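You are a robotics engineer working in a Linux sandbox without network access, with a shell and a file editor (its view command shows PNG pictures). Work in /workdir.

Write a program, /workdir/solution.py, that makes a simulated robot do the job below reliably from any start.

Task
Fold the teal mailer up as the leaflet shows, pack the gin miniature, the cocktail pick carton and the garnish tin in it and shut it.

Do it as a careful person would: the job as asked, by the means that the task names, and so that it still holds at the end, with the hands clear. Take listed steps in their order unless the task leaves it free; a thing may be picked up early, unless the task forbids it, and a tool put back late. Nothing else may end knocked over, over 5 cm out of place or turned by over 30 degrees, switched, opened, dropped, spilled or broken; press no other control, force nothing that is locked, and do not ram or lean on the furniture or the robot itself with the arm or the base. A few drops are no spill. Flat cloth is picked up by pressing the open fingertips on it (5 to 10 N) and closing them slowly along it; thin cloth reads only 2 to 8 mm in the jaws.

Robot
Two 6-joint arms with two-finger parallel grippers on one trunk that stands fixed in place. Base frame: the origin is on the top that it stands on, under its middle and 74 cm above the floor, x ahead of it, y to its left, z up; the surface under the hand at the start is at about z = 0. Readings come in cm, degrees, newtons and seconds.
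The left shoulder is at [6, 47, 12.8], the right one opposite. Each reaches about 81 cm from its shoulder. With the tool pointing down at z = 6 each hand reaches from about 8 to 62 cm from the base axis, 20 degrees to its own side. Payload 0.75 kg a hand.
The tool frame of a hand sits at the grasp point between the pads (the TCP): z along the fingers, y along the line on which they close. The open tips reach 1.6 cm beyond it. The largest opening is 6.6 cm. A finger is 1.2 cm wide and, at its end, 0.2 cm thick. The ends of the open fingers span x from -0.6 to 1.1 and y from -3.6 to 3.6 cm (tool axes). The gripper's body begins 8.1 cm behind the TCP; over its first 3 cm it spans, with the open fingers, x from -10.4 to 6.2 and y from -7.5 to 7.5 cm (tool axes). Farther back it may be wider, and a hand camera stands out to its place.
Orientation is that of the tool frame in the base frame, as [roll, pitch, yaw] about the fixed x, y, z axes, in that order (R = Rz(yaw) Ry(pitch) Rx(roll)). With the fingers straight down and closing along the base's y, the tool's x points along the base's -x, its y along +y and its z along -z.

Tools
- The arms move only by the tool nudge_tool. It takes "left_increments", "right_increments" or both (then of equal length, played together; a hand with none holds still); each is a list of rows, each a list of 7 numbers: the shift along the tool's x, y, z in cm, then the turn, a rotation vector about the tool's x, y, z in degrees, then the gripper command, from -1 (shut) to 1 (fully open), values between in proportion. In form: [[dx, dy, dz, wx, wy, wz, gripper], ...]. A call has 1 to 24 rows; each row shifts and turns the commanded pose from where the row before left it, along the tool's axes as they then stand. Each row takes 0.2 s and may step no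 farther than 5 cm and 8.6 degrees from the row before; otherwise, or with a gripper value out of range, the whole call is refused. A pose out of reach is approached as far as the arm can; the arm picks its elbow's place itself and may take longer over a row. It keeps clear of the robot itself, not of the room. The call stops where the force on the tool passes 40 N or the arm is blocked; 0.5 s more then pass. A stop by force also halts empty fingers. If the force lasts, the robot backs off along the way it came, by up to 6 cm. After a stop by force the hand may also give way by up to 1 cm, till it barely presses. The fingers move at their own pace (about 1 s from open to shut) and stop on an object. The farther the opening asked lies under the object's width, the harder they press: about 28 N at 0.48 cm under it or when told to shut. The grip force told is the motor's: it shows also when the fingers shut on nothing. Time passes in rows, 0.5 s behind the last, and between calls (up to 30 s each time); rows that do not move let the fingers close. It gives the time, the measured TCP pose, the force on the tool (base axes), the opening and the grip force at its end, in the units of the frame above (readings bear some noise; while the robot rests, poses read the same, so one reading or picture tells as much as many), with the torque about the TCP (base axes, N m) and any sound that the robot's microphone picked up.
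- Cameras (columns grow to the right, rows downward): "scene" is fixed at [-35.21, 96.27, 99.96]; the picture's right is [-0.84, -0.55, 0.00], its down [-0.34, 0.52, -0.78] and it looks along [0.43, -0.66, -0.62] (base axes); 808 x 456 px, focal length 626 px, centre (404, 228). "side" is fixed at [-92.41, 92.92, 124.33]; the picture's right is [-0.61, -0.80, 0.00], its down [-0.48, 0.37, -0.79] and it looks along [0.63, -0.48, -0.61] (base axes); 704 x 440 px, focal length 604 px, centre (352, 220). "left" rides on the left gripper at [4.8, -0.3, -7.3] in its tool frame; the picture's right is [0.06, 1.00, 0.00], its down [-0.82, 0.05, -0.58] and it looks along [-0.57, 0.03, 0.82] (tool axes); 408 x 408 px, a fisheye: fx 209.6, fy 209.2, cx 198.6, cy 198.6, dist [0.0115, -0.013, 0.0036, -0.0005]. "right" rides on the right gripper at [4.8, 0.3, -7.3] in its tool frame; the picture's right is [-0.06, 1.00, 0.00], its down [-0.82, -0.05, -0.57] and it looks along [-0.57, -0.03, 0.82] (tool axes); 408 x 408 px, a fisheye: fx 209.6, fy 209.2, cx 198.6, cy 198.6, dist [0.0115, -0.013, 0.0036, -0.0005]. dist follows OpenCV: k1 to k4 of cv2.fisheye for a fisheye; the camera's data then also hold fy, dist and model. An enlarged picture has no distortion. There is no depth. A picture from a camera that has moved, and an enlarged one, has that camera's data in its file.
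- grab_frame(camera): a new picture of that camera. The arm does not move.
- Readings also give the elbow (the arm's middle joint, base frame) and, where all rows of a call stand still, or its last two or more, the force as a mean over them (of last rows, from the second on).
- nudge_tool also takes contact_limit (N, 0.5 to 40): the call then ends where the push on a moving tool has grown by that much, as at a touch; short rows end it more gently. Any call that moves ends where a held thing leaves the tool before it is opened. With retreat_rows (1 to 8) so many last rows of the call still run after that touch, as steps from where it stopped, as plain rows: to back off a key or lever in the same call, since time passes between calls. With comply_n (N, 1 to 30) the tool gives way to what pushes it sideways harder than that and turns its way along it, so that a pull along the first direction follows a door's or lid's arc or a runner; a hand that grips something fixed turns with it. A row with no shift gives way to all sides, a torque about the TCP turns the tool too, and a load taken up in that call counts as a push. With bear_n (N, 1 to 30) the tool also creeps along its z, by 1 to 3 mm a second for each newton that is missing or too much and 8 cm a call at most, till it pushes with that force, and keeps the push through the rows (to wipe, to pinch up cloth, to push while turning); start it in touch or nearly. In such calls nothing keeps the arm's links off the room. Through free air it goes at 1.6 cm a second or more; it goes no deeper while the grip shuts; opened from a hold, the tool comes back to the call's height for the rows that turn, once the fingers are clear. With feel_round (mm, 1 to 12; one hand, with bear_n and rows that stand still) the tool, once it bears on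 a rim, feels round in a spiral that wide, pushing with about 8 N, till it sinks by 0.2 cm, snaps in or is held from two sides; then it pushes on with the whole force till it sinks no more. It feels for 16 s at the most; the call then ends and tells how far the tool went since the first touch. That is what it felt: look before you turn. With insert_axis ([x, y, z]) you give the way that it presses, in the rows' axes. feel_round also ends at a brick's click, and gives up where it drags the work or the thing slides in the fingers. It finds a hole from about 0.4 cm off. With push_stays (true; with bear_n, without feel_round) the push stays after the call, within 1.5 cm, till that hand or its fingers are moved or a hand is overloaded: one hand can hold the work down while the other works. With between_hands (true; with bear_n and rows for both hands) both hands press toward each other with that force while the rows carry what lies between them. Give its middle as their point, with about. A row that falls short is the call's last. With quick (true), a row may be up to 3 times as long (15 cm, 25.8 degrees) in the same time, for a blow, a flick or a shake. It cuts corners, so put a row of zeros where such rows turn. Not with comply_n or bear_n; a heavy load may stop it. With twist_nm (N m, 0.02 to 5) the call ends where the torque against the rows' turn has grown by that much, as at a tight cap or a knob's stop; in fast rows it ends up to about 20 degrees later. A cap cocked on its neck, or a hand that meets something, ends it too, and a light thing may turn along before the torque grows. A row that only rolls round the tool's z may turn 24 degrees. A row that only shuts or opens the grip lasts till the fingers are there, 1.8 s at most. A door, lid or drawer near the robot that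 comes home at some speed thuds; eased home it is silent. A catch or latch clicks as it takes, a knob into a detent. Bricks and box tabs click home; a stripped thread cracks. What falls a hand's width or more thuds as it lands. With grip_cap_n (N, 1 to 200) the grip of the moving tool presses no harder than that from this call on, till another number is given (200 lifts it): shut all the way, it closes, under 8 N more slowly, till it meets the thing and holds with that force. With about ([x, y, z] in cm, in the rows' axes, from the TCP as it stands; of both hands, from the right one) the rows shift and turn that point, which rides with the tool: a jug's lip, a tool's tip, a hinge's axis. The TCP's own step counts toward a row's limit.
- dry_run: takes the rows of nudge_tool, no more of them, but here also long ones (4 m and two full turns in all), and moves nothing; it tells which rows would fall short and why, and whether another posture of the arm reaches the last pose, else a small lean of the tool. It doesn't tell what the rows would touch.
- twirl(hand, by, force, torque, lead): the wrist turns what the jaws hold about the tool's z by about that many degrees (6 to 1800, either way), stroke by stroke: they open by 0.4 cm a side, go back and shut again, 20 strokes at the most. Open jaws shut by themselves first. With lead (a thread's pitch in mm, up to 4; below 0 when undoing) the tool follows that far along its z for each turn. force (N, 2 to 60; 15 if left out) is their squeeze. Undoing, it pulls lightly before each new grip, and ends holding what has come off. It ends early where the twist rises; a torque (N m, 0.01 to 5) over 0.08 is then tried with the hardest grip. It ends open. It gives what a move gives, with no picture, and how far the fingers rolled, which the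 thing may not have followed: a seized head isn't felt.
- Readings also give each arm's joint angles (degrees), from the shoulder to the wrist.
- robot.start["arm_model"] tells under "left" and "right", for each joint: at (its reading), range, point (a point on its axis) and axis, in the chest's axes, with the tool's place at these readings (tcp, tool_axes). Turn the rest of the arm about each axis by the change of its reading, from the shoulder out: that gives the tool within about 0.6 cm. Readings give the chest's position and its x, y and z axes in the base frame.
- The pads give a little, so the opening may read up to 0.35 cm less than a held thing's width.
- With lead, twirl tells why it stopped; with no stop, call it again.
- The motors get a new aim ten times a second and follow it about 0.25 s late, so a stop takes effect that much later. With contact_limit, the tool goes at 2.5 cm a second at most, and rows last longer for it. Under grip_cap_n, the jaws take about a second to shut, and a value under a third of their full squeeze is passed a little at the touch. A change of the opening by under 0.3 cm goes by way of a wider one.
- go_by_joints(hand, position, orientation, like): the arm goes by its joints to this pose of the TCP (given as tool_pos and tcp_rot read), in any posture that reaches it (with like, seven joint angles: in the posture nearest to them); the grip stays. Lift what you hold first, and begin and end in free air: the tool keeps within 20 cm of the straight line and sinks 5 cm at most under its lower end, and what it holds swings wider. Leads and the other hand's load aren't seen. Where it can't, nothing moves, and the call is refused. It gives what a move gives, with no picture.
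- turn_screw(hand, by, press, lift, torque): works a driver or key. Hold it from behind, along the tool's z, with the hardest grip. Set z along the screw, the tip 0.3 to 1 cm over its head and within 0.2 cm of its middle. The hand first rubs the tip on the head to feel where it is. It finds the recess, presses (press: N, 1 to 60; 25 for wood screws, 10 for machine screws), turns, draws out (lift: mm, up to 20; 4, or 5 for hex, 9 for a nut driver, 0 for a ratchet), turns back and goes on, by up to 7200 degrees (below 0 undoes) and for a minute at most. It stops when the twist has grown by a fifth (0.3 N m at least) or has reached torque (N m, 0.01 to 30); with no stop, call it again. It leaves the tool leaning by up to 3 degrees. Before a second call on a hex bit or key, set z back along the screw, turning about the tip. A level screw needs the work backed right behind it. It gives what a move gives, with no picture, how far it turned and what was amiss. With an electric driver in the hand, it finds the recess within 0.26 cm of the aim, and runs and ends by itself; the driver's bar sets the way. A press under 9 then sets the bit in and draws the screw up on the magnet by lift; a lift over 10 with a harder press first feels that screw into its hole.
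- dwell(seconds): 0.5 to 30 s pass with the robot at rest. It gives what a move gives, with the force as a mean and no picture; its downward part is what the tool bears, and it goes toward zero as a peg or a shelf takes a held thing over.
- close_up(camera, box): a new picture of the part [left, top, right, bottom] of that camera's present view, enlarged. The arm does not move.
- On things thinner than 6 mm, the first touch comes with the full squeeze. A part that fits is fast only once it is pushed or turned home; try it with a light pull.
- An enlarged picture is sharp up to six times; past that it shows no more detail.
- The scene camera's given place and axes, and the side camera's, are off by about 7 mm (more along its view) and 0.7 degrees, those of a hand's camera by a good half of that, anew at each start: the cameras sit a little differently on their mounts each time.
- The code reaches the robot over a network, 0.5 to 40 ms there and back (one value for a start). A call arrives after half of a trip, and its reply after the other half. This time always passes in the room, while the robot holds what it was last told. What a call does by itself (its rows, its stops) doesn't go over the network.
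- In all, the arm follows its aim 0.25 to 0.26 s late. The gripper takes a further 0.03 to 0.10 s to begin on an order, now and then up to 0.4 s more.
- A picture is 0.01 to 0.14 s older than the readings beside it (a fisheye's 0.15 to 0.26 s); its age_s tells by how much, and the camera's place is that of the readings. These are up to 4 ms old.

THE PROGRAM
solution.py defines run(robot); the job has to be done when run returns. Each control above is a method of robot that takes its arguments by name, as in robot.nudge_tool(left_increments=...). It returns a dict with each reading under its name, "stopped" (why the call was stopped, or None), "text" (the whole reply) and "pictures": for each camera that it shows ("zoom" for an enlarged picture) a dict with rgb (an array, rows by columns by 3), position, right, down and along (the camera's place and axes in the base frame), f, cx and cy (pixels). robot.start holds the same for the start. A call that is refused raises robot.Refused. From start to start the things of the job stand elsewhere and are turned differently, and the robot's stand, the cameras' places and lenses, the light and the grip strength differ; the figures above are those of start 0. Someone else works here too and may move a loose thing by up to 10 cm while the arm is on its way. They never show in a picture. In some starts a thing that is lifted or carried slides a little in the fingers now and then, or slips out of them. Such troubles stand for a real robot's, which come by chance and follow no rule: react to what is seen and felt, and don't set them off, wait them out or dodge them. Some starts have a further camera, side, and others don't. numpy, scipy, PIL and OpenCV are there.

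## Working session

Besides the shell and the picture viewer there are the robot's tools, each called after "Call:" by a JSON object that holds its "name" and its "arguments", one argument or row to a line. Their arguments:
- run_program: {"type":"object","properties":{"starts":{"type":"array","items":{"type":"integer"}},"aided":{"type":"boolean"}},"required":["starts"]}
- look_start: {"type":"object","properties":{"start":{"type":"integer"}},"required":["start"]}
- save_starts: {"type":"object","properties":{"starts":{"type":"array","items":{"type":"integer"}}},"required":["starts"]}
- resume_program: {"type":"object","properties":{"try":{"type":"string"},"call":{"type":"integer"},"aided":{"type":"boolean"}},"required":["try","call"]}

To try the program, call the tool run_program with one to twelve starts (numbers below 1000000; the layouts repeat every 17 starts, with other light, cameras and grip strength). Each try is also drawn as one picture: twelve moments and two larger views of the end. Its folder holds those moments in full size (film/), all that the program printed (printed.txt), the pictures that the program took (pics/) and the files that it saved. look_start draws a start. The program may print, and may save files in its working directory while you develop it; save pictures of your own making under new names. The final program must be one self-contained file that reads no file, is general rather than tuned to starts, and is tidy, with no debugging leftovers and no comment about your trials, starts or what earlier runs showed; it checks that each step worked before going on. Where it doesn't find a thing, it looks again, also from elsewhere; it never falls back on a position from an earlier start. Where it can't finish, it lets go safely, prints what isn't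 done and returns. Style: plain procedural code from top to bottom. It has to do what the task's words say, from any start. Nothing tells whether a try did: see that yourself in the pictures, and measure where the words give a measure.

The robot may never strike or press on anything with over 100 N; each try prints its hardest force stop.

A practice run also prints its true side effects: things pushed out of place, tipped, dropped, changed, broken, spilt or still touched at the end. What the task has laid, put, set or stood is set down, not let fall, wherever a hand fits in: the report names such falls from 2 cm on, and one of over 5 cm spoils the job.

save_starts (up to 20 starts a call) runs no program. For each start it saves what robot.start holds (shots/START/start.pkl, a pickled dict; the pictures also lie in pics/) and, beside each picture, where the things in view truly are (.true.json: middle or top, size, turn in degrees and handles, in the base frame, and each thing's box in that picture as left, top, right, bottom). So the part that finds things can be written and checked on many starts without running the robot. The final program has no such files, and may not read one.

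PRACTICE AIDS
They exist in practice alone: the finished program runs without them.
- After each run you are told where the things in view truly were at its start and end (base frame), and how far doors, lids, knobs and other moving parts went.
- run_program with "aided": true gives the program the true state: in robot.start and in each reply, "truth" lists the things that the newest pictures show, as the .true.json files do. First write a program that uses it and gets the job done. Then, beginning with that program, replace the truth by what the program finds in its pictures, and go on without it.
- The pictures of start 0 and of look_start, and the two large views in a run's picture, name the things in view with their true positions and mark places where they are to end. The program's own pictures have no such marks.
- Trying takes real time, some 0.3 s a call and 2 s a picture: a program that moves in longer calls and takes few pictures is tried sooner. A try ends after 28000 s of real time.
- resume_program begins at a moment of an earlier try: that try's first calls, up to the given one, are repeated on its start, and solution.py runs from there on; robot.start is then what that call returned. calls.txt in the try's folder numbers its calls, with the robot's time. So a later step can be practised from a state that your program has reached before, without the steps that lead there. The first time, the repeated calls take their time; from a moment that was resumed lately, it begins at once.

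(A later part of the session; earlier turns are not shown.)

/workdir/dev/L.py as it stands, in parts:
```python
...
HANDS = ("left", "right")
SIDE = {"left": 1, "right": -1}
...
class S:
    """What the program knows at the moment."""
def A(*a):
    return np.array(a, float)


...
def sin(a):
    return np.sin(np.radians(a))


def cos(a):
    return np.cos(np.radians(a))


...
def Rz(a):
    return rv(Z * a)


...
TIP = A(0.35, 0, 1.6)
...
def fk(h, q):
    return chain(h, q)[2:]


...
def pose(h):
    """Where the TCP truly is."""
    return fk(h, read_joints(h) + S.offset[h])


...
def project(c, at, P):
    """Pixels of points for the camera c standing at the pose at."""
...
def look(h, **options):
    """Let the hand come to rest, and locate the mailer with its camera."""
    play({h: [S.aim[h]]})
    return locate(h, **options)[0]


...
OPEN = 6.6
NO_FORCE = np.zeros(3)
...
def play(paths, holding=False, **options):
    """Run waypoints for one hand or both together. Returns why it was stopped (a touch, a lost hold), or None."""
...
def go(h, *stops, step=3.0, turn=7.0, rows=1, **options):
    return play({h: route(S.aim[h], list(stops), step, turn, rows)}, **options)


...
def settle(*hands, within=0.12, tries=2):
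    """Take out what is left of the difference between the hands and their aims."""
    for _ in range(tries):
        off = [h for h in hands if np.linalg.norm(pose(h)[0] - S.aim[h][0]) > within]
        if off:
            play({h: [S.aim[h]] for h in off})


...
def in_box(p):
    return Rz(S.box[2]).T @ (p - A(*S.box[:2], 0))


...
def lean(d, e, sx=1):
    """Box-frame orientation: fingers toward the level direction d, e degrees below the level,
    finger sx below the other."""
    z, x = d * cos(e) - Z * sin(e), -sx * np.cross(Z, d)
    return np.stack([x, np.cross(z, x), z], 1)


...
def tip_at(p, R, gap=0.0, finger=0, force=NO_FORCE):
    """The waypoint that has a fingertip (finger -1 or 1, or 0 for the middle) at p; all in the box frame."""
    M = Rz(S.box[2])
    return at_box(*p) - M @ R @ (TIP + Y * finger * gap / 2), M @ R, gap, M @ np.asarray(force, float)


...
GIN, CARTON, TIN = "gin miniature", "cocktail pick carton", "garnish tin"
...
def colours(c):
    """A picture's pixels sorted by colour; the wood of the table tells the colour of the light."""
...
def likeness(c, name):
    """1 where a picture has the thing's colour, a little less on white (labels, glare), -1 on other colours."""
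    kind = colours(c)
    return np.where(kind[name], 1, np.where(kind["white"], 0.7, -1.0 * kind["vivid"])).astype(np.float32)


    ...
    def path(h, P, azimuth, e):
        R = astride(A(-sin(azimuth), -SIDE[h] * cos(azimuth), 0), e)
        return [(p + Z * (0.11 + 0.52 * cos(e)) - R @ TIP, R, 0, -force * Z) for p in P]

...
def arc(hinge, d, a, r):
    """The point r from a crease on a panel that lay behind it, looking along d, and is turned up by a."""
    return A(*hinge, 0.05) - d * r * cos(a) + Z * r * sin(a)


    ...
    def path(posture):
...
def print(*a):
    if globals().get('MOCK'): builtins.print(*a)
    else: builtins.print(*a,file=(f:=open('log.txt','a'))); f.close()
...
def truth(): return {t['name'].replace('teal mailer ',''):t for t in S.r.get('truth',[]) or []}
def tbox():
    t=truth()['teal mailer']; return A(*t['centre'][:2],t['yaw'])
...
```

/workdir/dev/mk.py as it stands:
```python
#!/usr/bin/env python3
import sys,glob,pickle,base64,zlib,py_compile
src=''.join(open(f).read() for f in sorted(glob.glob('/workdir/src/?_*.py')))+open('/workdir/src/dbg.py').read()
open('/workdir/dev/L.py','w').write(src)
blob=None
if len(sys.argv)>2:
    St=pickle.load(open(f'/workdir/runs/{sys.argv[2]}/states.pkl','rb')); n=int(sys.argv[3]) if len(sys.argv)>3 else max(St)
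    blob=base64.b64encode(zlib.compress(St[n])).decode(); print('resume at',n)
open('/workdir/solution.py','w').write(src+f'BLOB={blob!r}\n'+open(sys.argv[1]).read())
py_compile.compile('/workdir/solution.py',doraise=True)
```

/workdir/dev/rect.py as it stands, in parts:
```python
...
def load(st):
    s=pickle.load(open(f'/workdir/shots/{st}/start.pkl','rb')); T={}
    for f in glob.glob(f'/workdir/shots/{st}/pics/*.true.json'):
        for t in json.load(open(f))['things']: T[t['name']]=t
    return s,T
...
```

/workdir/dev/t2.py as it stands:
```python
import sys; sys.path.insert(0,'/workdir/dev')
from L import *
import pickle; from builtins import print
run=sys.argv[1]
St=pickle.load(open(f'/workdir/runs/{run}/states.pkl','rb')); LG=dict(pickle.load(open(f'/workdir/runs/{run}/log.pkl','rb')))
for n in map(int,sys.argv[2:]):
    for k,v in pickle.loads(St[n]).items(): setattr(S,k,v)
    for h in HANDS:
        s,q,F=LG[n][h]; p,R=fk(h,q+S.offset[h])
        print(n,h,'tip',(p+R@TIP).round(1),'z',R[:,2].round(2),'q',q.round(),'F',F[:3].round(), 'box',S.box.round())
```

View /workdir/pics/m.png

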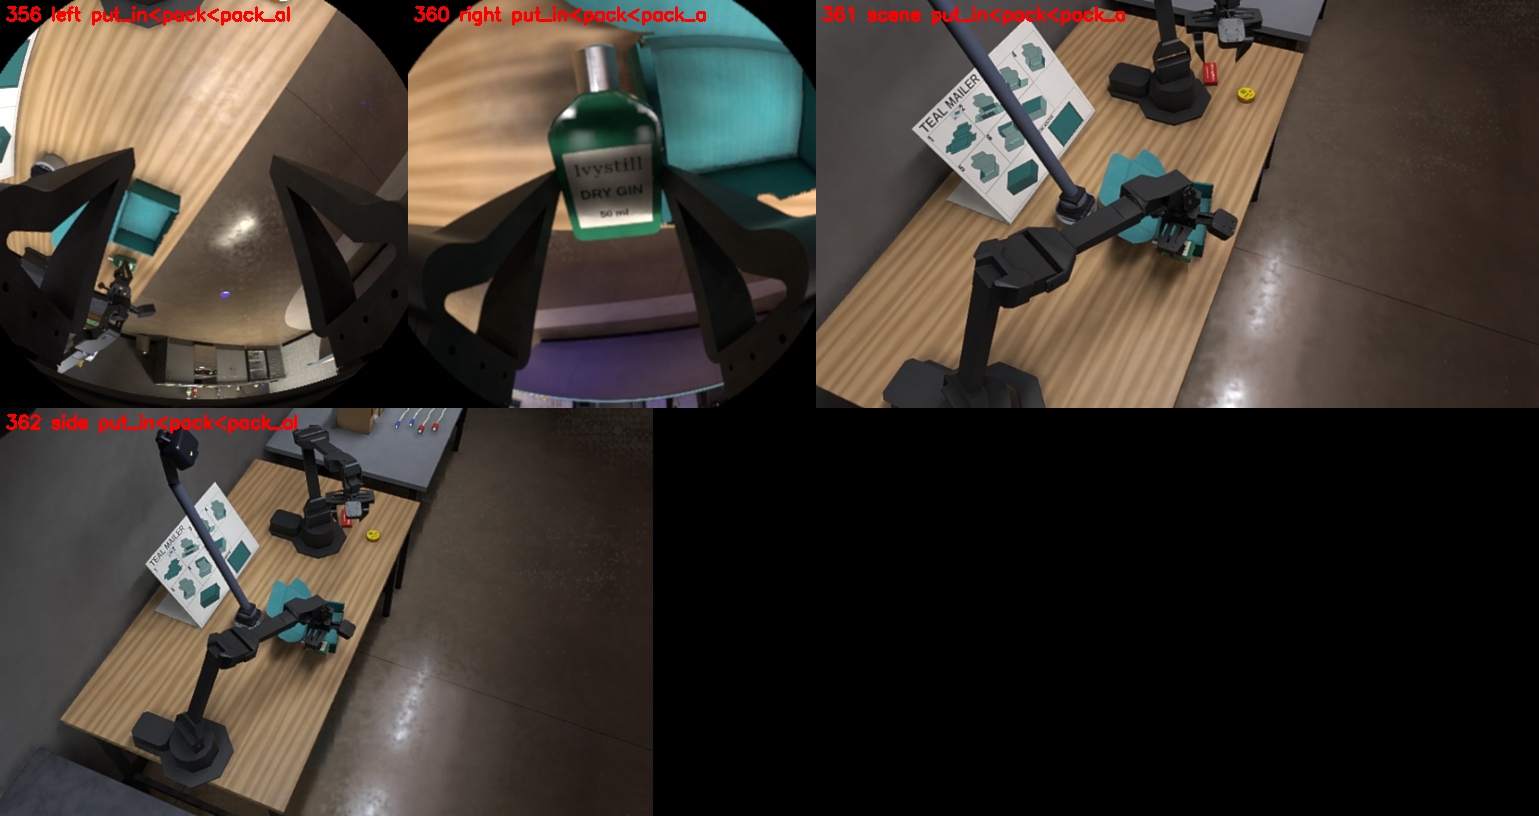

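```bash
cd /workdir; cat > /tmp/pe.py <<'EOF'
import sys; sys.path.insert(0,'/workdir/dev')
from rect import *
from builtins import print
for run in sys.argv[1:]:
    St=pickle.load(open(f'/workdir/runs/{run}/states.pkl','rb')); LG=dict(pickle.load(open(f'/workdir/runs/{run}/log.pkl','rb')))
    D=pickle.load(open(f'/workdir/runs/{run}/data.pkl','rb'))
    peels=[l.strip()[:60] for l in open(f'/workdir/runs/{run}/log.txt') if l.startswith('  peel')]
    ns=[(int(t[0].split()[0]),t[0].split()[1],t) for t in D if 'approach<lift_front_edge' in t[0] and t[0].split()[1] in HANDS]
    print(run,peels)
    for n,h,t in ns:
        out=[]
        for k in range(n+1,n+6):
            for a,v in pickle.loads(St[k]).items(): setattr(S,a,v)
            s,q,F=LG[k][h]; p,R=fk(h,q+S.offset[h])
            tips=[in_box(p+R@(TIP+Y*f*3.3)) for f in(1,-1)]; tip=min(tips,key=lambda t:t[2])
            out.append(f'({-5.35-tip[1]:.2f},{tip[2]:.2f})')
        m=t[2]['teal mailer']
        print('  ',n,h,' '.join(out),'q',q.round(),'box',S.box.round(1),'true',m['centre'][:2])
EOF
python3 /tmp/pe.py 072_start1004 072_start1020 071_start1003 071_start1021 071_start1020 070_start0 070_start1 070_start17 070_start18 2>&1 | cut -c1-220; grep -h "^  gin" runs/07[12]*/log.txt | awk '{print $2}' | sort -n | uniq -c | awk '{printf "%s:%s ",$2,$1}'
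```

```text
072_start1004 ['peel (np.int64(62), 1)  M[18.7, 8.8, 0.1]y90t0', 'peel (np.int64(67), 1)  M[18.4, 8.7, 0.1]y91t0', 'peel (np.int64(58), 1)  M[18.4, 8.4, 0.1]y90t0', 'peel (np.int64(62), 1)  M[18.3, 8.4, 0.1]y91t0']
   303 left (5.79,0.34) (5.88,0.47) (6.40,7.62) (6.50,7.66) (-10.48,17.62) q [ -62.  -20.  121.  -16.   58. -125.] box [19.   8.4 89.5] true [18.8, 8.8]
   354 left (5.74,0.36) (5.83,0.46) (6.25,7.78) (6.32,7.88) (2.56,29.51) q [-43. -20.  95.  -1. 105.  22.] box [18.8  8.2 89.9] true [18.6, 8.7]
   399 left (5.81,0.34) (5.76,0.51) (6.28,7.47) (6.31,7.54) (3.15,29.65) q [-42. -20.  95.  -1. 104.  23.] box [18.6  8.  90.4] true [18.4, 8.4]
   444 left (5.69,0.39) (5.75,0.50) (6.43,7.51) (6.52,7.60) (2.98,29.72) q [-42. -20.  95.  -1. 105.  23.] box [18.6  8.  90.3] true [18.4, 8.4]
072_start1020 ['peel (np.int64(62), -1) F=17 M[22.9, -3.0, 0.1]y91t0']
   195 right (5.81,0.42) (6.41,7.44) (6.46,7.49) (-10.02,17.63) (-11.96,18.08) q [ 61. -11. 113.  17.  55. 139.] box [23.4 -3.2 92. ] true [23.0, -2.9]
071_start1003 ['peel (np.int64(62), -1) F=18 M[23.9, -3.6, 0.1]y90t0']
   217 right (5.68,0.28) (5.71,0.36) (5.75,0.61) (6.35,7.54) (6.48,7.63) q [ 48.  44.  50.  21. 106. -44.] box [24.  -3.7 90.3] true [23.9, -3.6]
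071_start1021 ['peel (np.int64(62), 1) F=17 rt=1 M[19.5, 7.6, 0.1]y90t0']
   231 left (5.78,0.38) (6.26,7.60) (6.29,7.68) (-10.48,17.64) (-11.74,18.22) q [ -63.  -23.  124.  -16.   53. -147.] box [19.4  7.3 89.3] true [19.6, 7.6]
071_start1020 ['peel (np.int64(62), -1)  M[23.5, -3.3, 0.1]y91t0', 'peel (np.int64(67), -1)  M[23.4, -3.2, 0.1]y91t0', 'peel (np.int64(58), -1) F=18 M[23.2, -3.1, 0.1]y91t0']
   194 right (5.76,0.32) (5.82,0.50) (6.34,7.43) (6.39,7.53) (-10.29,17.75) q [ 58.  -5. 106.  18.  62. 117.] box [23.9 -3.5 91.6] true [23.6, -3.3]
   222 right (5.72,0.37) (5.66,0.19) (5.97,0.54) (6.35,7.71) (6.41,7.76) q [ 50.  41.  53.  18. 102. -45.] box [23.7 -3.5 91.7] true [23.4, -3.2]
   252 right (5.75,0.42) (6.37,7.46) (6.38,7.54) (-9.88,17.78) (-11.77,18.12) q [ 60. -12. 114.  17.  55. 139.] box [23.6 -3.4 91.1] true [23.3, -3.1]
070_start0 ['peel (np.int64(60), -1) F=16 M[22.8, -3.5, 0.1]y91t0']
   184 right (5.70,0.39) (5.87,0.40) (5.87,0.40) (6.39,7.46) (6.44,7.53) q [ 48.  46.  47.  23. 108. -45.] box [22.8 -3.6 91.8] true [23.0, -3.5]
070_start1 ['peel (np.int64(54), -1) lw=1 M[18.1, -7.3, 0.1]y89t0', 'peel (np.int64(60), -1) F=18 lw=1 M[17.9, -7.0, 0.1]y88t0']
   299 right (5.65,0.51) (5.69,0.51) (5.95,0.66) (6.28,7.32) (6.35,7.39) q [ 48.  34.  72.  26.  99. -46.] box [17.7 -7.1 89.5] true [18.1, -7.3]
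   330 right (5.98,0.62) (5.90,0.45) (5.76,0.45) (6.19,7.65) (6.25,7.71) q [ 50.  29.  77.  23.  93. -45.] box [17.7 -7.  89. ] true [18.0, -7.0]
070_start17 ['peel (np.int64(54), 1)  M[22.7, 4.1, 0.1]y91t0', 'peel (np.int64(60), 1) F=19 M[22.7, 4.3, 0.1]y91t0']
   193 left (5.74,0.47) (5.74,0.38) (5.73,0.42) (6.38,7.55) (6.47,7.60) q [-49.  46.  48. -21. 109.  39.] box [22.9  4.  90.5] true [22.8, 4.1]
   224 left (5.67,0.26) (5.80,0.32) (5.80,0.56) (6.64,7.72) (6.68,7.70) q [-50.  41.  55. -17. 103.  40.] box [22.9  4.2 91.1] true [22.7, 4.3]
070_start18 []
-0.05:1 -0.03:1 0.09:1 0.1:4 0.11:5 0.12:7 0.13:9 0.14:4 0.17:1 0.42:1 0.43:2 0.47:2 0.49:3 0.5:4 0.51:4 0.52:11 0.53:9 0.54:3 0.55:2 0.56:1 0.57:1 0.58:1 0.59:1 0.6:1 0.64:2 0.66:4 0.68:2 0.7:3 0.71:1 0.72:4 0.73:4 0.74:3 0.75:6 0.76:2 0.77:3 0.78:3 0.79:4 0.8:8 0.81:4 0.82:6 0.83:3 
```

```bash
cd /workdir; python3 - <<'EOF'
import sys; sys.path.insert(0,'/workdir/dev')
from rect import *
from builtins import print
ims=[]
for run,sel in (('072_start2003',lambda t:'look_at' in t),('072_start1004',lambda t:'look_at' in t)):
    D=pickle.load(open(f'/workdir/runs/{run}/data.pkl','rb'))
    L_=[d for d in D if sel(d[0])]
    pick_=[L_[i] for i in ((4,6,7) if '2003' in run else (4,))]
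    for tag,c,*_ in pick_:
        print(tag); like=likeness(c,GIN); k=colours(c)
        v=np.zeros_like(c['rgb']); v[k['vivid']]=(90,60,0); v[k['white']]=(255,255,255); v[k[GIN]]=(0,255,0)
        ims.append(np.vstack([c['rgb'],v]))
Image.fromarray(np.hstack(ims)).save('pics/m.png')
EOF
```

```text
366 right look_at<pick<pack<pack_all
432 right look_at<pick<pack<pack_all
435 right look_at<pick<pack<pack_all
69 left look_at<pick<set_aside<clear_the_way
```

View /workdir/pics/m.png

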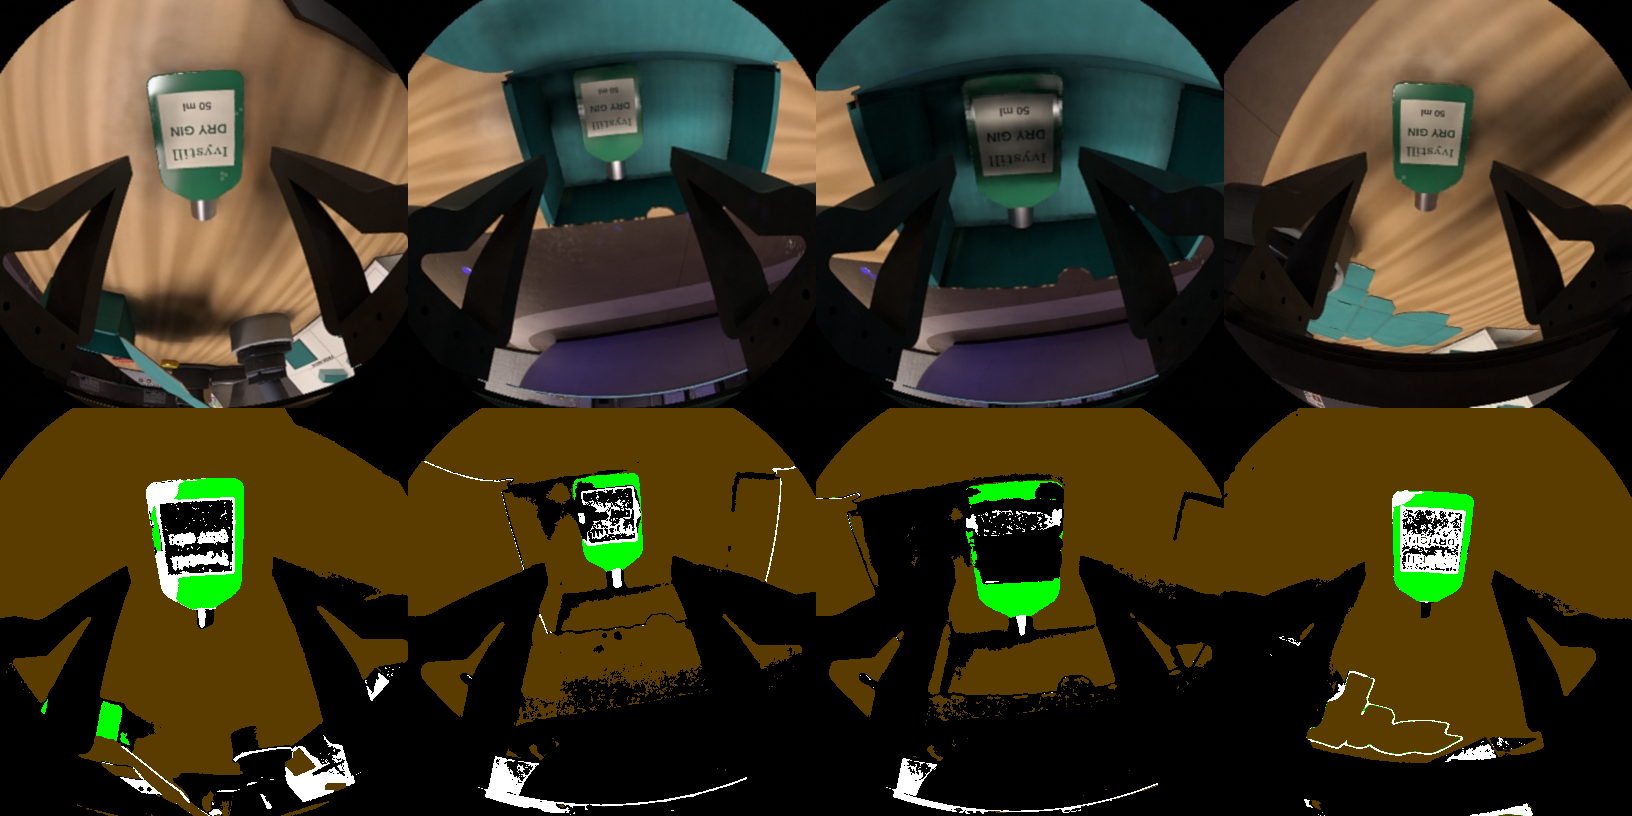

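```bash
cd /workdir; cat > dev/x.py <<'EOF'
def main():
    h='left'
    def trial(e,sx,push,down,more,u=3):
        def at(a,r,z=0.0,force=NO_FORCE): return tip_at(arc((u * SIDE[h], -5.35), Y, a, r) + Z * z, lean(Y, e, sx), OPEN, sx, force)
        go(h,at(0,5.8,5)); look(h); b0=tbox()
        go(h,at(0,5.8,0.45)); settle(h)
        play({h:[at(0, 5.8, 0.1), at(0, 5.8, -0.1), at(0, 5.8, -0.1, -4 * Z)]+[at(0, 5.8 - (0.5+more) * k, -0.1, push * k * Y - (4 + (down-4) * k * k) * Z) for k in (0.3, 0.6, 0.8, 1, 1)]})
        def tip():
            p,R=pose(h); t=in_box(p+R@(TIP+Y*sx*3.3)); return f'({-5.35-t[1]:.2f},{t[2]:.2f}) F{np.round(Rz(S.box[2]).T@S.r[h+"_ft_force"]).astype(int)[1:]} w{truth()["front wall"]["now"]:.1f}'
        t0=tip()
        play({h:[at(a,5.3-more,0,push*(Y*cos(a/2)-Z*sin(a/2))) for a in (6,13)]})
        t1=tip(); ok=truth()["front wall"]["now"]
        play({h:[at(6,5.6),at(3,6.5),at(10,7)]})
        builtins.print(e,push,down,more,'|',t0,'|',t1,'| d',(tbox()-b0)[:2].round(1),'rest',truth()["front wall"]["now"])
    for a in [(62,1,13,11,0),(62,1,18,11,0),(72,1,13,11,0),(72,1,18,11,0),(62,1,13,6,0),(62,1,13,16,0),(55,1,13,11,0),(80,1,13,11,0),(67,1,16,16,0)]:
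        try: trial(*a)
        except GiveUp as e: builtins.print(a,e)
EOF
python3 dev/mk.py dev/x.py 072_start1004 303
```

```text
resume at 303
```

Call:
{"name": "resume_program", "arguments": {
  "try": "072_start1004",
  "call": 303,
  "aided": true
}}

```text
start 1004: the program ran to its end; ended at 554 s after 70 calls; force stops 1, the hardest at 40 N; side effects: kit box is still touched; picture: runs/073_start1004/film.png
truly, at the start (base frame, cm): teal mailer middle [10.6, -20.3, 0.1], turned -71.0 degrees; gin miniature middle [2.7, 14.6, 1.0], turned -138.0 degrees; teal mailer inside top [11.0, -20.2, 0.2], turned -71.0 degrees; cocktail pick carton middle [23.4, -37.0, 1.0], turned 16.0 degrees; garnish tin middle [23.6, -52.0, 0.9], turned 48.0 degrees; teal mailer right lid wing middle [29.0, -24.2, 0.1], turned to 0.0 degrees (shut 90.0, open 0.0); leaflet middle [50.4, -20.1, 13.3], turned -74.0 degrees; teal mailer right back ear middle [21.5, -27.8, 0.1], turned to 0.0 degrees (shut 90.0, open 0.0); teal mailer right inner wall middle [16.2, -36.4, 0.1], turned to 0.0 degrees (shut 90.0, open 0.0); teal mailer right wall top middle [15.3, -33.7, 0.1], turned to -0.0 degrees (shut 90.0, open 0.0); teal mailer right outer wall middle [14.3, -31.0, 0.1], turned to -0.0 degrees (shut 90.0, open 0.0); teal mailer lid middle [25.7, -15.0, 0.1], turned to -0.0 degrees (shut 90.0, open 0.0); teal mailer back wall middle [18.2, -17.6, 0.1], turned to -0.0 degrees (shut 90.0, open 0.0); teal mailer tuck flap middle [32.9, -12.5, 0.1], turned to -0.0 degrees (shut 90.0, open 0.0); teal mailer right front ear middle [6.6, -33.0, 0.1], turned to -0.0 degrees (shut 90.0, open 0.0); teal mailer front wall middle [3.0, -22.9, 0.1], turned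 to -0.0 degrees (shut 90.0, open 0.0)
truly, at the end (base frame, cm): teal mailer middle [18.0, 9.2, 0.1], turned 94.0 degrees; gin miniature middle [25.7, 36.2, 1.0], turned -138.0 degrees; teal mailer inside top [17.6, 9.1, 0.2], turned 94.0 degrees; cocktail pick carton middle [26.2, -40.0, 0.9], turned 46.0 degrees; garnish tin middle [23.6, -52.0, 0.9], turned 48.0 degrees; teal mailer back wall middle [10.0, 8.6, 0.1], turned to 0.1 degrees (shut 90.0, open 0.0); teal mailer front wall middle [26.0, 9.7, 0.1], turned to -0.0 degrees (shut 90.0, open 0.0); teal mailer right front ear middle [25.2, 20.4, 0.1], turned to 0.2 degrees (shut 90.0, open 0.0); teal mailer right back ear middle [9.4, 19.3, 0.1], turned to 0.3 degrees (shut 90.0, open 0.0); teal mailer left back ear middle [10.9, -2.0, 0.1], turned to 0.5 degrees (shut 90.0, open 0.0); teal mailer right outer wall middle [17.3, 20.4, 0.1], turned to 0.1 degrees (shut 90.0, open 0.0); teal mailer lid middle [2.1, 8.1, 0.1], turned to -0.1 degrees (shut 90.0, open 0.0); teal mailer left outer wall middle [18.8, -2.1, 0.1], turned to 0.2 degrees (shut 90.0, open 0.0); teal mailer left front ear middle [26.6, -0.9, 0.1], turned to 0.1 degrees (shut 90.0, open 0.0); teal mailer right wall top middle [17.1, 23.4, 0.1], turned to -0.1 degrees (shut 90.0, open 0.0); teal mailer left wall top middle [19.0, -5.0, 0.1], turned to -0.1 degrees (shut 90.0, open 0.0)
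truly, parts that move: teal mailer right lid wing turns from 90 (shut) to 0 (open) degrees: 0 at the start, 0 to 0.4 on the way, 0.4 at the end; teal mailer right back ear turns from 90 (shut) to 0 (open) degrees: 0 at the start, 0 to 0.4 on the way, 0.3 at the end; teal mailer right inner wall turns from 90 (shut) to 0 (open) degrees: 0 at the start, 0 to 0.4 on the way, 0.1 at the end; teal mailer right wall top turns from 90 (shut) to 0 (open) degrees: -0 at the start, -0.3 to 0.5 on the way, -0.1 at the end; teal mailer right outer wall turns from 90 (shut) to 0 (open) degrees: -0 at the start, -0.1 to 0.1 on the way, 0.1 at the end; teal mailer lid turns from 90 (shut) to 0 (open) degrees: -0 at the start, -0.1 to 0.1 on the way, -0.1 at the end; teal mailer back wall turns from 90 (shut) to 0 (open) degrees: -0 at the start, -0.2 to 0.1 on the way, 0.1 at the end; teal mailer tuck flap turns from 90 (shut) to 0 (open) degrees: -0 at the start, -0 to 0.6 on the way, 0.5 at the end
62 13 11 0 | (5.25,0.02) F[-12   7] w0.1 | (3.93,0.96) F[ 0 -6] w0.2 | d [-0.1  0. ] rest 0.2
62 18 11 0 | (5.12,0.02) F[-15  10] w0.2 | (4.83,0.89) F[-9 -3] w8.1 | d [-0.3  0.1] rest -0.0
72 13 11 0 | (5.27,0.02) F[-16  10] w-0.0 | (5.06,0.97) F[-10  -5] w8.8 | d [-0.1  0. ] rest -0.0
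72 18 11 0 | (5.16,0.02) F[-12   7] w-0.0 | (3.12,0.64) F[ 1 -5] w0.6 | d [-0.2  0.1] rest 0.6
62 13 6 0 | (5.24,0.02) F[-14   4] w0.6 | (3.85,0.95) F[ 1 -4] w0.3 | d [0.  0.1] rest 0.3
62 13 16 0 | (5.28,0.02) F[-14  12] w0.3 | (3.81,0.89) F[ 0 -4] w0.1 | d [0. 0.] rest 0.1
55 13 11 0 | (5.26,0.04) F[-14   9] w0.1 | (3.97,0.97) F[-2 -5] w0.6 | d [0. 0.] rest 0.6
80 13 11 0 | (5.29,-0.01) F[-13   6] w0.6 | (5.08,1.03) F[-9 -5] w11.6 | d [-0.1  0. ] rest -0.0
67 16 16 0 | (5.23,0.03) F[-17  12] w-0.0 | (5.00,1.00) F[-10  -4] w9.0 | d [-0.1  0.1] rest -0.0
```

```bash
cd /workdir; sed -i "s/h='left'/h='right'/; s/for a in \[(62,1,13.*/for a in [(e,-1,p,d,0) for p,d in ((13,11),(16,11),(16,15)) for e in (62,67,72,78)]:/" dev/x.py; sed -i 's/builtins.print(e,push,down,more,/builtins.print(e,push,down,/' dev/x.py; python3 dev/mk.py dev/x.py 071_start1020 194
```

```text
resume at 194
```

Call:
{"name": "resume_program", "arguments": {
  "try": "071_start1020",
  "call": 194,
  "aided": true
}}

```text
start 1020: the program ran to its end; ended at 403 s after 99 calls; force stops 2, the hardest at 40 N; side effects: none; picture: runs/074_start1020/film.png
truly, at the start (base frame, cm): teal mailer middle [15.7, -13.0, 0.1], turned -91.0 degrees; gin miniature middle [1.9, 22.0, 1.0], turned -172.0 degrees; teal mailer inside top [16.1, -13.0, 0.2], turned -91.0 degrees; cocktail pick carton middle [25.9, -45.3, 0.9], turned -161.0 degrees; garnish tin middle [25.8, -33.7, 0.9], turned -36.0 degrees; teal mailer right lid wing middle [31.7, -23.0, 0.1], turned to 0.0 degrees (shut 90.0, open 0.0); teal mailer right back ear middle [23.4, -23.8, 0.1], turned to 0.0 degrees (shut 90.0, open 0.0); teal mailer right inner wall middle [15.4, -30.1, 0.1], turned to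 0.0 degrees (shut 90.0, open 0.0); teal mailer right wall top middle [15.5, -27.3, 0.1], turned to 0.0 degrees (shut 90.0, open 0.0); teal mailer right outer wall middle [15.5, -24.3, 0.1], turned to -0.0 degrees (shut 90.0, open 0.0); teal mailer lid middle [31.7, -13.2, 0.1], turned to -0.0 degrees (shut 90.0, open 0.0); teal mailer back wall middle [23.7, -13.1, 0.1], turned to -0.0 degrees (shut 90.0, open 0.0); teal mailer tuck flap middle [39.3, -13.4, 0.1], turned to -0.0 degrees (shut 90.0, open 0.0); teal mailer right front ear middle [7.6, -23.6, 0.1], turned to -0.0 degrees (shut 90.0, open 0.0); teal mailer left lid wing middle [32.0, -3.5, 0.1], turned to 0.0 degrees (shut 90.0, open 0.0); teal mailer front wall middle [7.7, -12.9, 0.1], turned to 0.0 degrees (shut 90.0, open 0.0)
truly, at the end (base frame, cm): teal mailer middle [13.4, -3.3, 0.1], turned 84.0 degrees; gin miniature middle [1.9, 22.0, 1.0], turned -172.0 degrees; teal mailer inside top [13.0, -3.3, 0.2], turned 84.0 degrees; cocktail pick carton middle [25.9, -45.3, 0.9], turned -161.0 degrees; garnish tin middle [25.8, -33.7, 0.9], turned -36.0 degrees; teal mailer front wall middle [21.4, -4.1, 0.1], turned to -0.0 degrees (shut 90.0, open 0.0); teal mailer left front ear middle [20.2, -14.7, 0.1], turned to 0.2 degrees (shut 90.0, open 0.0); teal mailer right front ear middle [22.3, 6.5, 0.1], turned to 0.2 degrees (shut 90.0, open 0.0); teal mailer left outer wall middle [12.3, -14.6, 0.1], turned to 0.0 degrees (shut 90.0, open 0.0); teal mailer right outer wall middle [14.5, 7.9, 0.1], turned to 0.1 degrees (shut 90.0, open 0.0); teal mailer back wall middle [5.4, -2.5, 0.1], turned to -0.0 degrees (shut 90.0, open 0.0); teal mailer left wall top middle [12.0, -17.5, 0.1], turned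 to -0.1 degrees (shut 90.0, open 0.0); teal mailer right wall top middle [14.8, 10.8, 0.1], turned to -0.2 degrees (shut 90.0, open 0.0); teal mailer left back ear middle [4.5, -13.2, 0.1], turned to 0.4 degrees (shut 90.0, open 0.0); teal mailer left inner wall middle [11.7, -20.3, 0.1], turned to 0.1 degrees (shut 90.0, open 0.0); teal mailer right back ear middle [6.6, 8.1, 0.1], turned to 0.5 degrees (shut 90.0, open 0.0)
truly, parts that move: teal mailer right lid wing turns from 90 (shut) to 0 (open) degrees: 0 at the start, 0 to 0.3 on the way, 0.3 at the end; teal mailer right back ear turns from 90 (shut) to 0 (open) degrees: 0 at the start, -0.1 to 0.5 on the way, 0.5 at the end; teal mailer right inner wall turns from 90 (shut) to 0 (open) degrees: 0 at the start, 0 to 0.5 on the way, 0.3 at the end; teal mailer right wall top turns from 90 (shut) to 0 (open) degrees: 0 at the start, -0.4 to 0 on the way, -0.2 at the end; teal mailer right outer wall turns from 90 (shut) to 0 (open) degrees: -0 at the start, -0.1 to 0.2 on the way, 0.1 at the end; teal mailer lid turns from 90 (shut) to 0 (open) degrees: -0 at the start, -0 to 0.2 on the way, -0 at the end; teal mailer back wall turns from 90 (shut) to 0 (open) degrees: -0 at the start, -0.3 to -0 on the way, -0 at the end; teal mailer tuck flap turns from 90 (shut) to 0 (open) degrees: -0 at the start, -0 to 0.5 on the way, 0.5 at the end
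62 13 11 | (5.27,0.22) F[-15  10] w0.1 | (5.18,0.96) F[-8 -5] w6.8 | d [-0.1  0. ] rest 0.1
67 13 11 | (5.22,0.20) F[-7  5] w0.1 | (3.67,0.82) F[ 1 -6] w0.3 | d [-0.1  0. ] rest 0.3
72 13 11 | (5.31,0.20) F[-13   8] w0.2 | (3.86,0.80) F[ 2 -5] w0.6 | d [0. 0.] rest 0.6
(78, -1, 13, 11, 0) a hand met something in its way
62 16 11 | (4.64,0.21) F[-15  10] w1.1 | (3.29,0.63) F[ 0 -5] w1.1 | d [-2.   0.1] rest 1.1
67 16 11 | (4.55,0.23) F[-14  10] w0.7 | (3.23,0.59) F[ 0 -5] w0.7 | d [-2.   0.1] rest 0.7
72 16 11 | (4.51,0.19) F[-11  10] w0.6 | (3.08,0.61) F[ 0 -6] w0.5 | d [-2.1  0. ] rest 0.5
78 16 11 | (4.42,0.18) F[-11   9] w0.3 | (3.79,0.49) F[-3 -7] w0.3 | d [-1.3  0.1] rest 0.3
62 16 15 | (4.93,0.20) F[-15  14] w0.2 | (3.67,0.64) F[  1 -10] w0.2 | d [-1.5  0.1] rest 0.2
67 16 15 | (4.88,0.40) F[-16  12] w0.1 | (4.38,0.57) F[-11  -8] w0.1 | d [-0.5 -0.2] rest 0.1
72 16 15 | (5.29,0.69) F[-24  19] w0.1 | (4.58,0.83) F[-15  -8] w0.1 | d [-0.9 -0.1] rest -0.0
78 16 15 | (6.40,1.56) F[-21  23] w0.1 | (6.30,1.56) F[-16   8] w0.1 | d [0.5 0. ] rest -0.0
```

```bash
cd /workdir; for s in 1004 1005 2003 2012 2013 2015; do echo == $s; grep -B3 "passed its limit" runs/072_start$s/log.txt | cut -c1-120 | grep -v "^--"; done; python3 dev/t2.py 072_start1005 69 70 71 72 | cut -c1-140; python3 dev/t2.py 072_start2013 69 70 71 | cut -c1-140; python3 dev/t2.py 072_start2012 68 69 70 | cut -c1-140
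```

```text
== 1004
    felt [ 5. -8.  7.] [-16. -13.  16.] [0.  0.  0.2] [-0.3 -0.2  0.1]
    felt [ 6. -8.  9.] [-9. -6.  3.] [0.  0.  0.2] [-0.3 -0.2  0.1]
    felt [ 7. -7.  8.] [-11.  -8.   5.] [0.  0.  0.2] [-0.4 -0.2  0.1]
  STOP 244 row 2 (right hand): the force on the tool passed its limit at 40 N (the re
== 1005
    felt [ 4. -6.  3.] [-9. -8. 12.] [ 0.   0.  -0.1] [0.  0.  0.1]
    felt [ 5. -7.  4.] [-10.  -7.  12.] [ 0.   0.  -0.1] [-0.   0.   0.1]
    felt [ 3. -9.  6.] [-17. -11.  15.] [ 0.   0.  -0.1] [-0.3 -0.1  0.1]
  STOP 72 row 2 (right hand): the force on the tool passed its limit at 40 N (the re
    felt [-0.  3. 10.] [-1.  0.  9.] [0. 0. 0.] [0. 0. 0.]
    felt [ 5. -6.  4.] [-9. -7.  9.] [ 0.  0. -0.] [0. 0. 0.]
    felt [ 5. -8.  6.] [-10.  -8.  10.] [ 0.  0. -0.] [-0.  0.  0.]
  STOP 99 row 2 (right hand): the force on the tool passed its limit at 40 N (the re
    felt [ 1.  2. 12.] [-0. -1.  7.] [0. 0. 0.] [0. 0. 0.]
    felt [ 6. -7.  3.] [-7. -4.  4.] [ 0.  0. -0.] [ 0.  0. -0.]
    felt [ 6. -7.  8.] [-22. -13.  20.] [ 0.  0. -0.] [-0.5 -0.2  0.2]
  STOP 126 row 2 (right hand): the force on the tool passed its limit at 40 N (the re
== 2003
    felt [ 8. -4.  4.] [-10.  -6.  12.] [ 0.  0. -0.] [-0.  0.  0.]
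    felt [12. -3.  7.] [-9. -4. 10.] [ 0.1  0.  -0. ] [-0.  0.  0.]
    felt [ 9. -1.  8.] [-10.  -5.  10.] [ 0.1  0.  -0. ] [-0.1  0.   0. ]
  STOP 71 row 2 (right hand): the force on the tool passed its limit at 40 N (the re
== 2012
    felt [ 0.  3. 10.] [ 1. -3.  9.] [0. 0. 0.] [0. 0. 0.]
    felt [-9.  5. 11.] [5. 5. 4.] [0. 0. 0.] [0. 0. 0.]
    felt [-20.  10.  19.] [5. 7. 7.] [-0.5  0.   0.2] [0. 0. 0.]
  STOP 70 row 2 (left hand): the force on the tool passed its limit at 40 N (the rea
== 2013
    felt [ 1.  2. 13.] [1. 0. 8.] [0. 0. 0.] [0. 0. 0.]
    felt [-5.  1.  3.] [6. 9. 2.] [ 0.  0. -0.] [ 0.   0.  -0.1]
    felt [-6.  1.  2.] [6. 9. 4.] [ 0.   0.  -0.1] [ 0.   0.  -0.1]
  STOP 71 row 2 (left hand): the force on the tool passed its limit at 40 N (the rea
    felt [-1.  2. 11.] [-1. -2.  6.] [0. 0. 0.] [0. 0. 0.]
    felt [-6.  0.  4.] [7. 8. 2.] [ 0.  0. -0.] [ 0.   0.  -0.1]
    felt [-4.  1.  1.] [8. 7. 5.] [ 0.   0.  -0.2] [ 0.   0.  -0.1]
  STOP 98 row 2 (left hand): the force on the tool passed its limit at 40 N (the rea
== 2015
    felt [0. 2. 9.] [1. 2. 5.] [0. 0. 0.] [0. 0. 0.]
    felt [-7.  4.  6.] [6. 6. 2.] [0. 0. 0.] [ 0.   0.  -0.1]
    felt [-10.   6.  11.] [6. 6. 4.] [-0.  0.  0.] [ 0.   0.  -0.1]
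  STOP 85 row 2 (left hand): the force on the tool passed its limit at 40 N (the rea
    felt [-1.  3.  6.] [ 1. -1.  6.] [0. 0. 0.] [0. 0. 0.]
    felt [-9.  5.  8.] [7. 5. 1.] [0. 0. 0.] [ 0.   0.  -0.1]
    felt [-8.  5.  3.] [7. 5. 4.] [ 0.   0.  -0.1] [ 0.   0.  -0.2]
  STOP 112 row 2 (left hand): the force on the tool passed its limit at 40 N (the rea
69 left tip [28.1 16.   0.4] z [ 0.01 -0.43 -0.9 ] q [-46.   8. 128. -33.  32.  71.] F [ 4. -6.  3.] box [19.  1. 60.]
69 right tip [ 13.1 -14.6   0.3] z [-0.    0.21 -0.98] q [ 76.   3. 131.   7.  34. -18.] F [-9. -8. 12.] box [19.  1. 60.]
70 left tip [28.3 17.2  0.4] z [ 0.01 -0.43 -0.9 ] q [-44.   7. 129. -34.  32.  74.] F [ 5. -7.  4.] box [21.  2. 65.]
70 right tip [ 16.4 -14.8   0.3] z [-0.    0.21 -0.98] q [ 69.   4. 130.   9.  35. -26.] F [-10.  -7.  12.] box [21.  2. 65.]
71 left tip [28.4 17.9  0.4] z [ 0.   -0.43 -0.9 ] q [-43.   7. 130. -35.  33.  76.] F [ 3. -9.  6.] box [23.  2. 71.]
71 right tip [ 19.  -15.    0.1] z [-0.02  0.2  -0.98] q [ 64.   6. 127.  11.  37. -32.] F [-17. -11.  15.] box [23.  2. 71.]
72 left tip [28.4 18.5  0.5] z [ 0.   -0.43 -0.9 ] q [-42.   6. 131. -35.  33.  77.] F [-1.  3.  3.] box [23.  2. 71.]
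72 right tip [ 20.  -14.9   0.1] z [-0.03  0.19 -0.98] q [ 62.   8. 125.  13.  39. -36.] F [1. 2. 0.] box [23.  2. 71.]
69 left tip [25.1 27.7  0.3] z [-0.   -0.42 -0.91] q [-28.  -6. 146. -43.  32.  94.] F [-5.  1.  3.] box [ 29.  11. 112.]
69 right tip [35.1 -5.2  0.3] z [ 0.    0.42 -0.91] q [ 48.  27.  97.  26.  39. -60.] F [6. 9. 2.] box [ 29.  11. 112.]
70 left tip [28.1 27.5  0.2] z [-0.   -0.42 -0.91] q [-25.  -2. 141. -42.  33.  95.] F [-6.  1.  2.] box [ 30.  10. 106.]
70 right tip [34.5 -6.3  0.3] z [-0.    0.42 -0.91] q [ 48.  25. 100.  27.  38. -61.] F [6. 9. 4.] box [ 30.  10. 106.]
71 left tip [30.1 27.1  0.1] z [-0.02 -0.42 -0.91] q [-24.   2. 136. -41.  36.  94.] F [-0.  1.  6.] box [ 30.  10. 106.]
71 right tip [33.8 -7.2  0.3] z [-0.    0.42 -0.91] q [ 48.  23. 103.  28.  37. -63.] F [-3. -3.  2.] box [ 30.  10. 106.]
68 left tip [23.4 19.9  0.5] z [-0.01 -0.43 -0.9 ] q [-47.  -0. 140. -37.  25.  76.] F [-9.  5. 11.] box [ 25.   3. 104.]
68 right tip [ 28.6 -13.7   0.5] z [ 0.    0.43 -0.9 ] q [ 46.  11. 122.  36.  32. -71.] F [5. 5. 4.] box [ 25.   3. 104.]
69 left tip [26.2 20.   0.3] z [-0.03 -0.42 -0.91] q [-42.   3. 135. -37.  29.  80.] F [-20.  10.  19.] box [26.  3. 98.]
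69 right tip [ 28.4 -14.    0.5] z [ 0.    0.43 -0.9 ] q [ 46.  11. 123.  37.  32. -72.] F [5. 7. 7.] box [26.  3. 98.]
70 left tip [27.1 19.9  0.3] z [-0.04 -0.42 -0.91] q [-41.   5. 133. -37.  31.  81.] F [ 4. -3.  1.] box [26.  3. 98.]
70 right tip [ 28.4 -14.    0.5] z [ 0.    0.43 -0.9 ] q [ 46.  11. 123.  37.  32. -72.] F [-1. -1.  4.] box [26.  3. 98.]
```

```bash
cd /workdir; for s in 1004 1005 2003 2012 2013 2015; do echo == $s; grep -E "^lifter|^slid|FAILED.*slide_m" runs/072_start$s/log.txt | sed -E "s/a hand met.*\]  //" | cut -c1-120; done; python3 - <<'EOF'
import sys; sys.path.insert(0,'/workdir/dev')
from rect import *
from builtins import print
ims=[]
for run,n0 in (('072_start1005',73),('072_start2012',71),('072_start2013',72),('072_start2003',72)):
    D=pickle.load(open(f'/workdir/runs/{run}/data.pkl','rb'))
    d=[d for d in D if int(d[0].split()[0])>n0 and d[0].split()[1]=='scene'][0]
    c=d[1]; x,y=project(c,c['at'],A(18,0,0)).astype(int)
    ims.append(cv2.resize(np.pad(c['rgb'],((150,150),(150,150),(0,0)))[y+30:y+270,x+30:x+270],None,fx=1.7,fy=1.7))
Image.fromarray(np.hstack(ims)).save('pics/m.png')
EOF
```

```text
== 1004
lifter left [19.  8. 90.] [ 29. -10.  95.] [26.  0. 90.] ['gin miniature', 'cocktail pick carton']
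slid [ 10.35  -9.21 -69.1 ]  M[10.4, -8.4, 0.1]y-69t0
slid [  9.36   3.11 -70.57]  M[9.5, 3.9, 0.1]y-70t0
slid [  9.39  10.15 -70.04]  M[9.4, 11.0, 0.1]y-70t0
slid [  7.92  10.58 -54.73]  M[8.0, 11.4, 0.1]y-55t0
slid [  8.77   9.77 -51.49]  M[8.8, 10.6, 0.1]y-51t0
slid [ 10.2    7.66 -28.33]  M[10.3, 8.3, 0.1]y-28t0
slid [ 11.44   7.72 -20.83]  M[11.7, 8.5, 0.1]y-20t0
slid [13.66  7.41  1.56]  M[13.4, 8.2, 0.1]y1t0
slid [15.33  7.46 24.95]  M[15.2, 8.2, 0.1]y25t0
slid [17.27  9.49 54.57]  M[17.1, 10.3, 0.1]y54t0
  FAILED 244 M[13.6, 15.6, 0.1]y61t0
slid [18.57  8.01 87.04] lt=1 M[18.6, 8.8, 0.1]y87t0
slid [18.69  8.   89.73]  M[18.8, 8.8, 0.1]y89t0
== 1005
lifter left [28.75  3.15 90.  ] [32.  0. 90.] [26.  0. 90.] ['garnish tin']
  FAILED 72 M[21.0, 3.1, 0.1]y65t0
  FAILED 99 M[22.9, 3.7, 0.1]y71t0
  FAILED 126 a hand met something in its way ['lift_front_edge:1246', 'place_blank:1219', 'slide_mailer:1182', 'play:626
slid [27.47  3.15 84.26]  M[27.0, 3.6, 0.1]y85t0
slid [28.25  3.31 88.11]  M[27.7, 3.7, 0.1]y88t0
== 2003
lifter left [27.75  3.   90.  ] [32.  0. 90.] [26.  0. 90.] ['gin miniature']
  FAILED 71 M[25.3, 4.1, 0.1]y74t0
slid [26.41  3.16 84.03]  M[26.8, 3.3, 0.1]y84t0
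slid [27.15  3.08 87.56]  M[27.6, 3.2, 0.1]y87t0
== 2012
lifter left [28.25  3.   90.  ] [32.  0. 90.] [26.  0. 90.] ['cocktail pick carton']
  FAILED 70 M[24.8, 2.6, 0.1]y103t0
slid [26.89  3.23 95.94]  M[27.4, 3.1, 0.1]y95t0
slid [27.57  3.03 92.55]  M[28.3, 2.9, 0.1]y92t0
slid [27.99  2.91 91.21]  M[28.7, 2.8, 0.1]y90t0
== 2013
lifter left [32.75  8.75 90.  ] [32.  0. 90.] [26.  0. 90.] ['gin miniature']
  FAILED 71 M[29.0, 8.9, 0.1]y110t0
  FAILED 98 M[30.7, 8.0, 0.1]y102t0
slid [31.28  8.7  95.12]  M[32.2, 8.1, 0.1]y95t0
slid [32.06  8.52 91.86]  M[33.0, 8.0, 0.1]y92t0
slid [32.59  9.04 91.26]  M[33.5, 8.4, 0.1]y91t0
== 2015
lifter right [28.75 -3.15 90.  ] [32.  0. 90.] [26.  0. 90.] ['gin miniature', 'cocktail pick carton']
  FAILED 85 M[24.9, -2.4, 0.1]y107t0
  FAILED 112 M[25.1, -3.3, 0.1]y103t0
slid [27.48 -3.08 95.31]  M[26.7, -3.3, 0.1]y95t0
slid [28.19 -3.21 92.35]  M[27.3, -3.5, 0.1]y92t0
```

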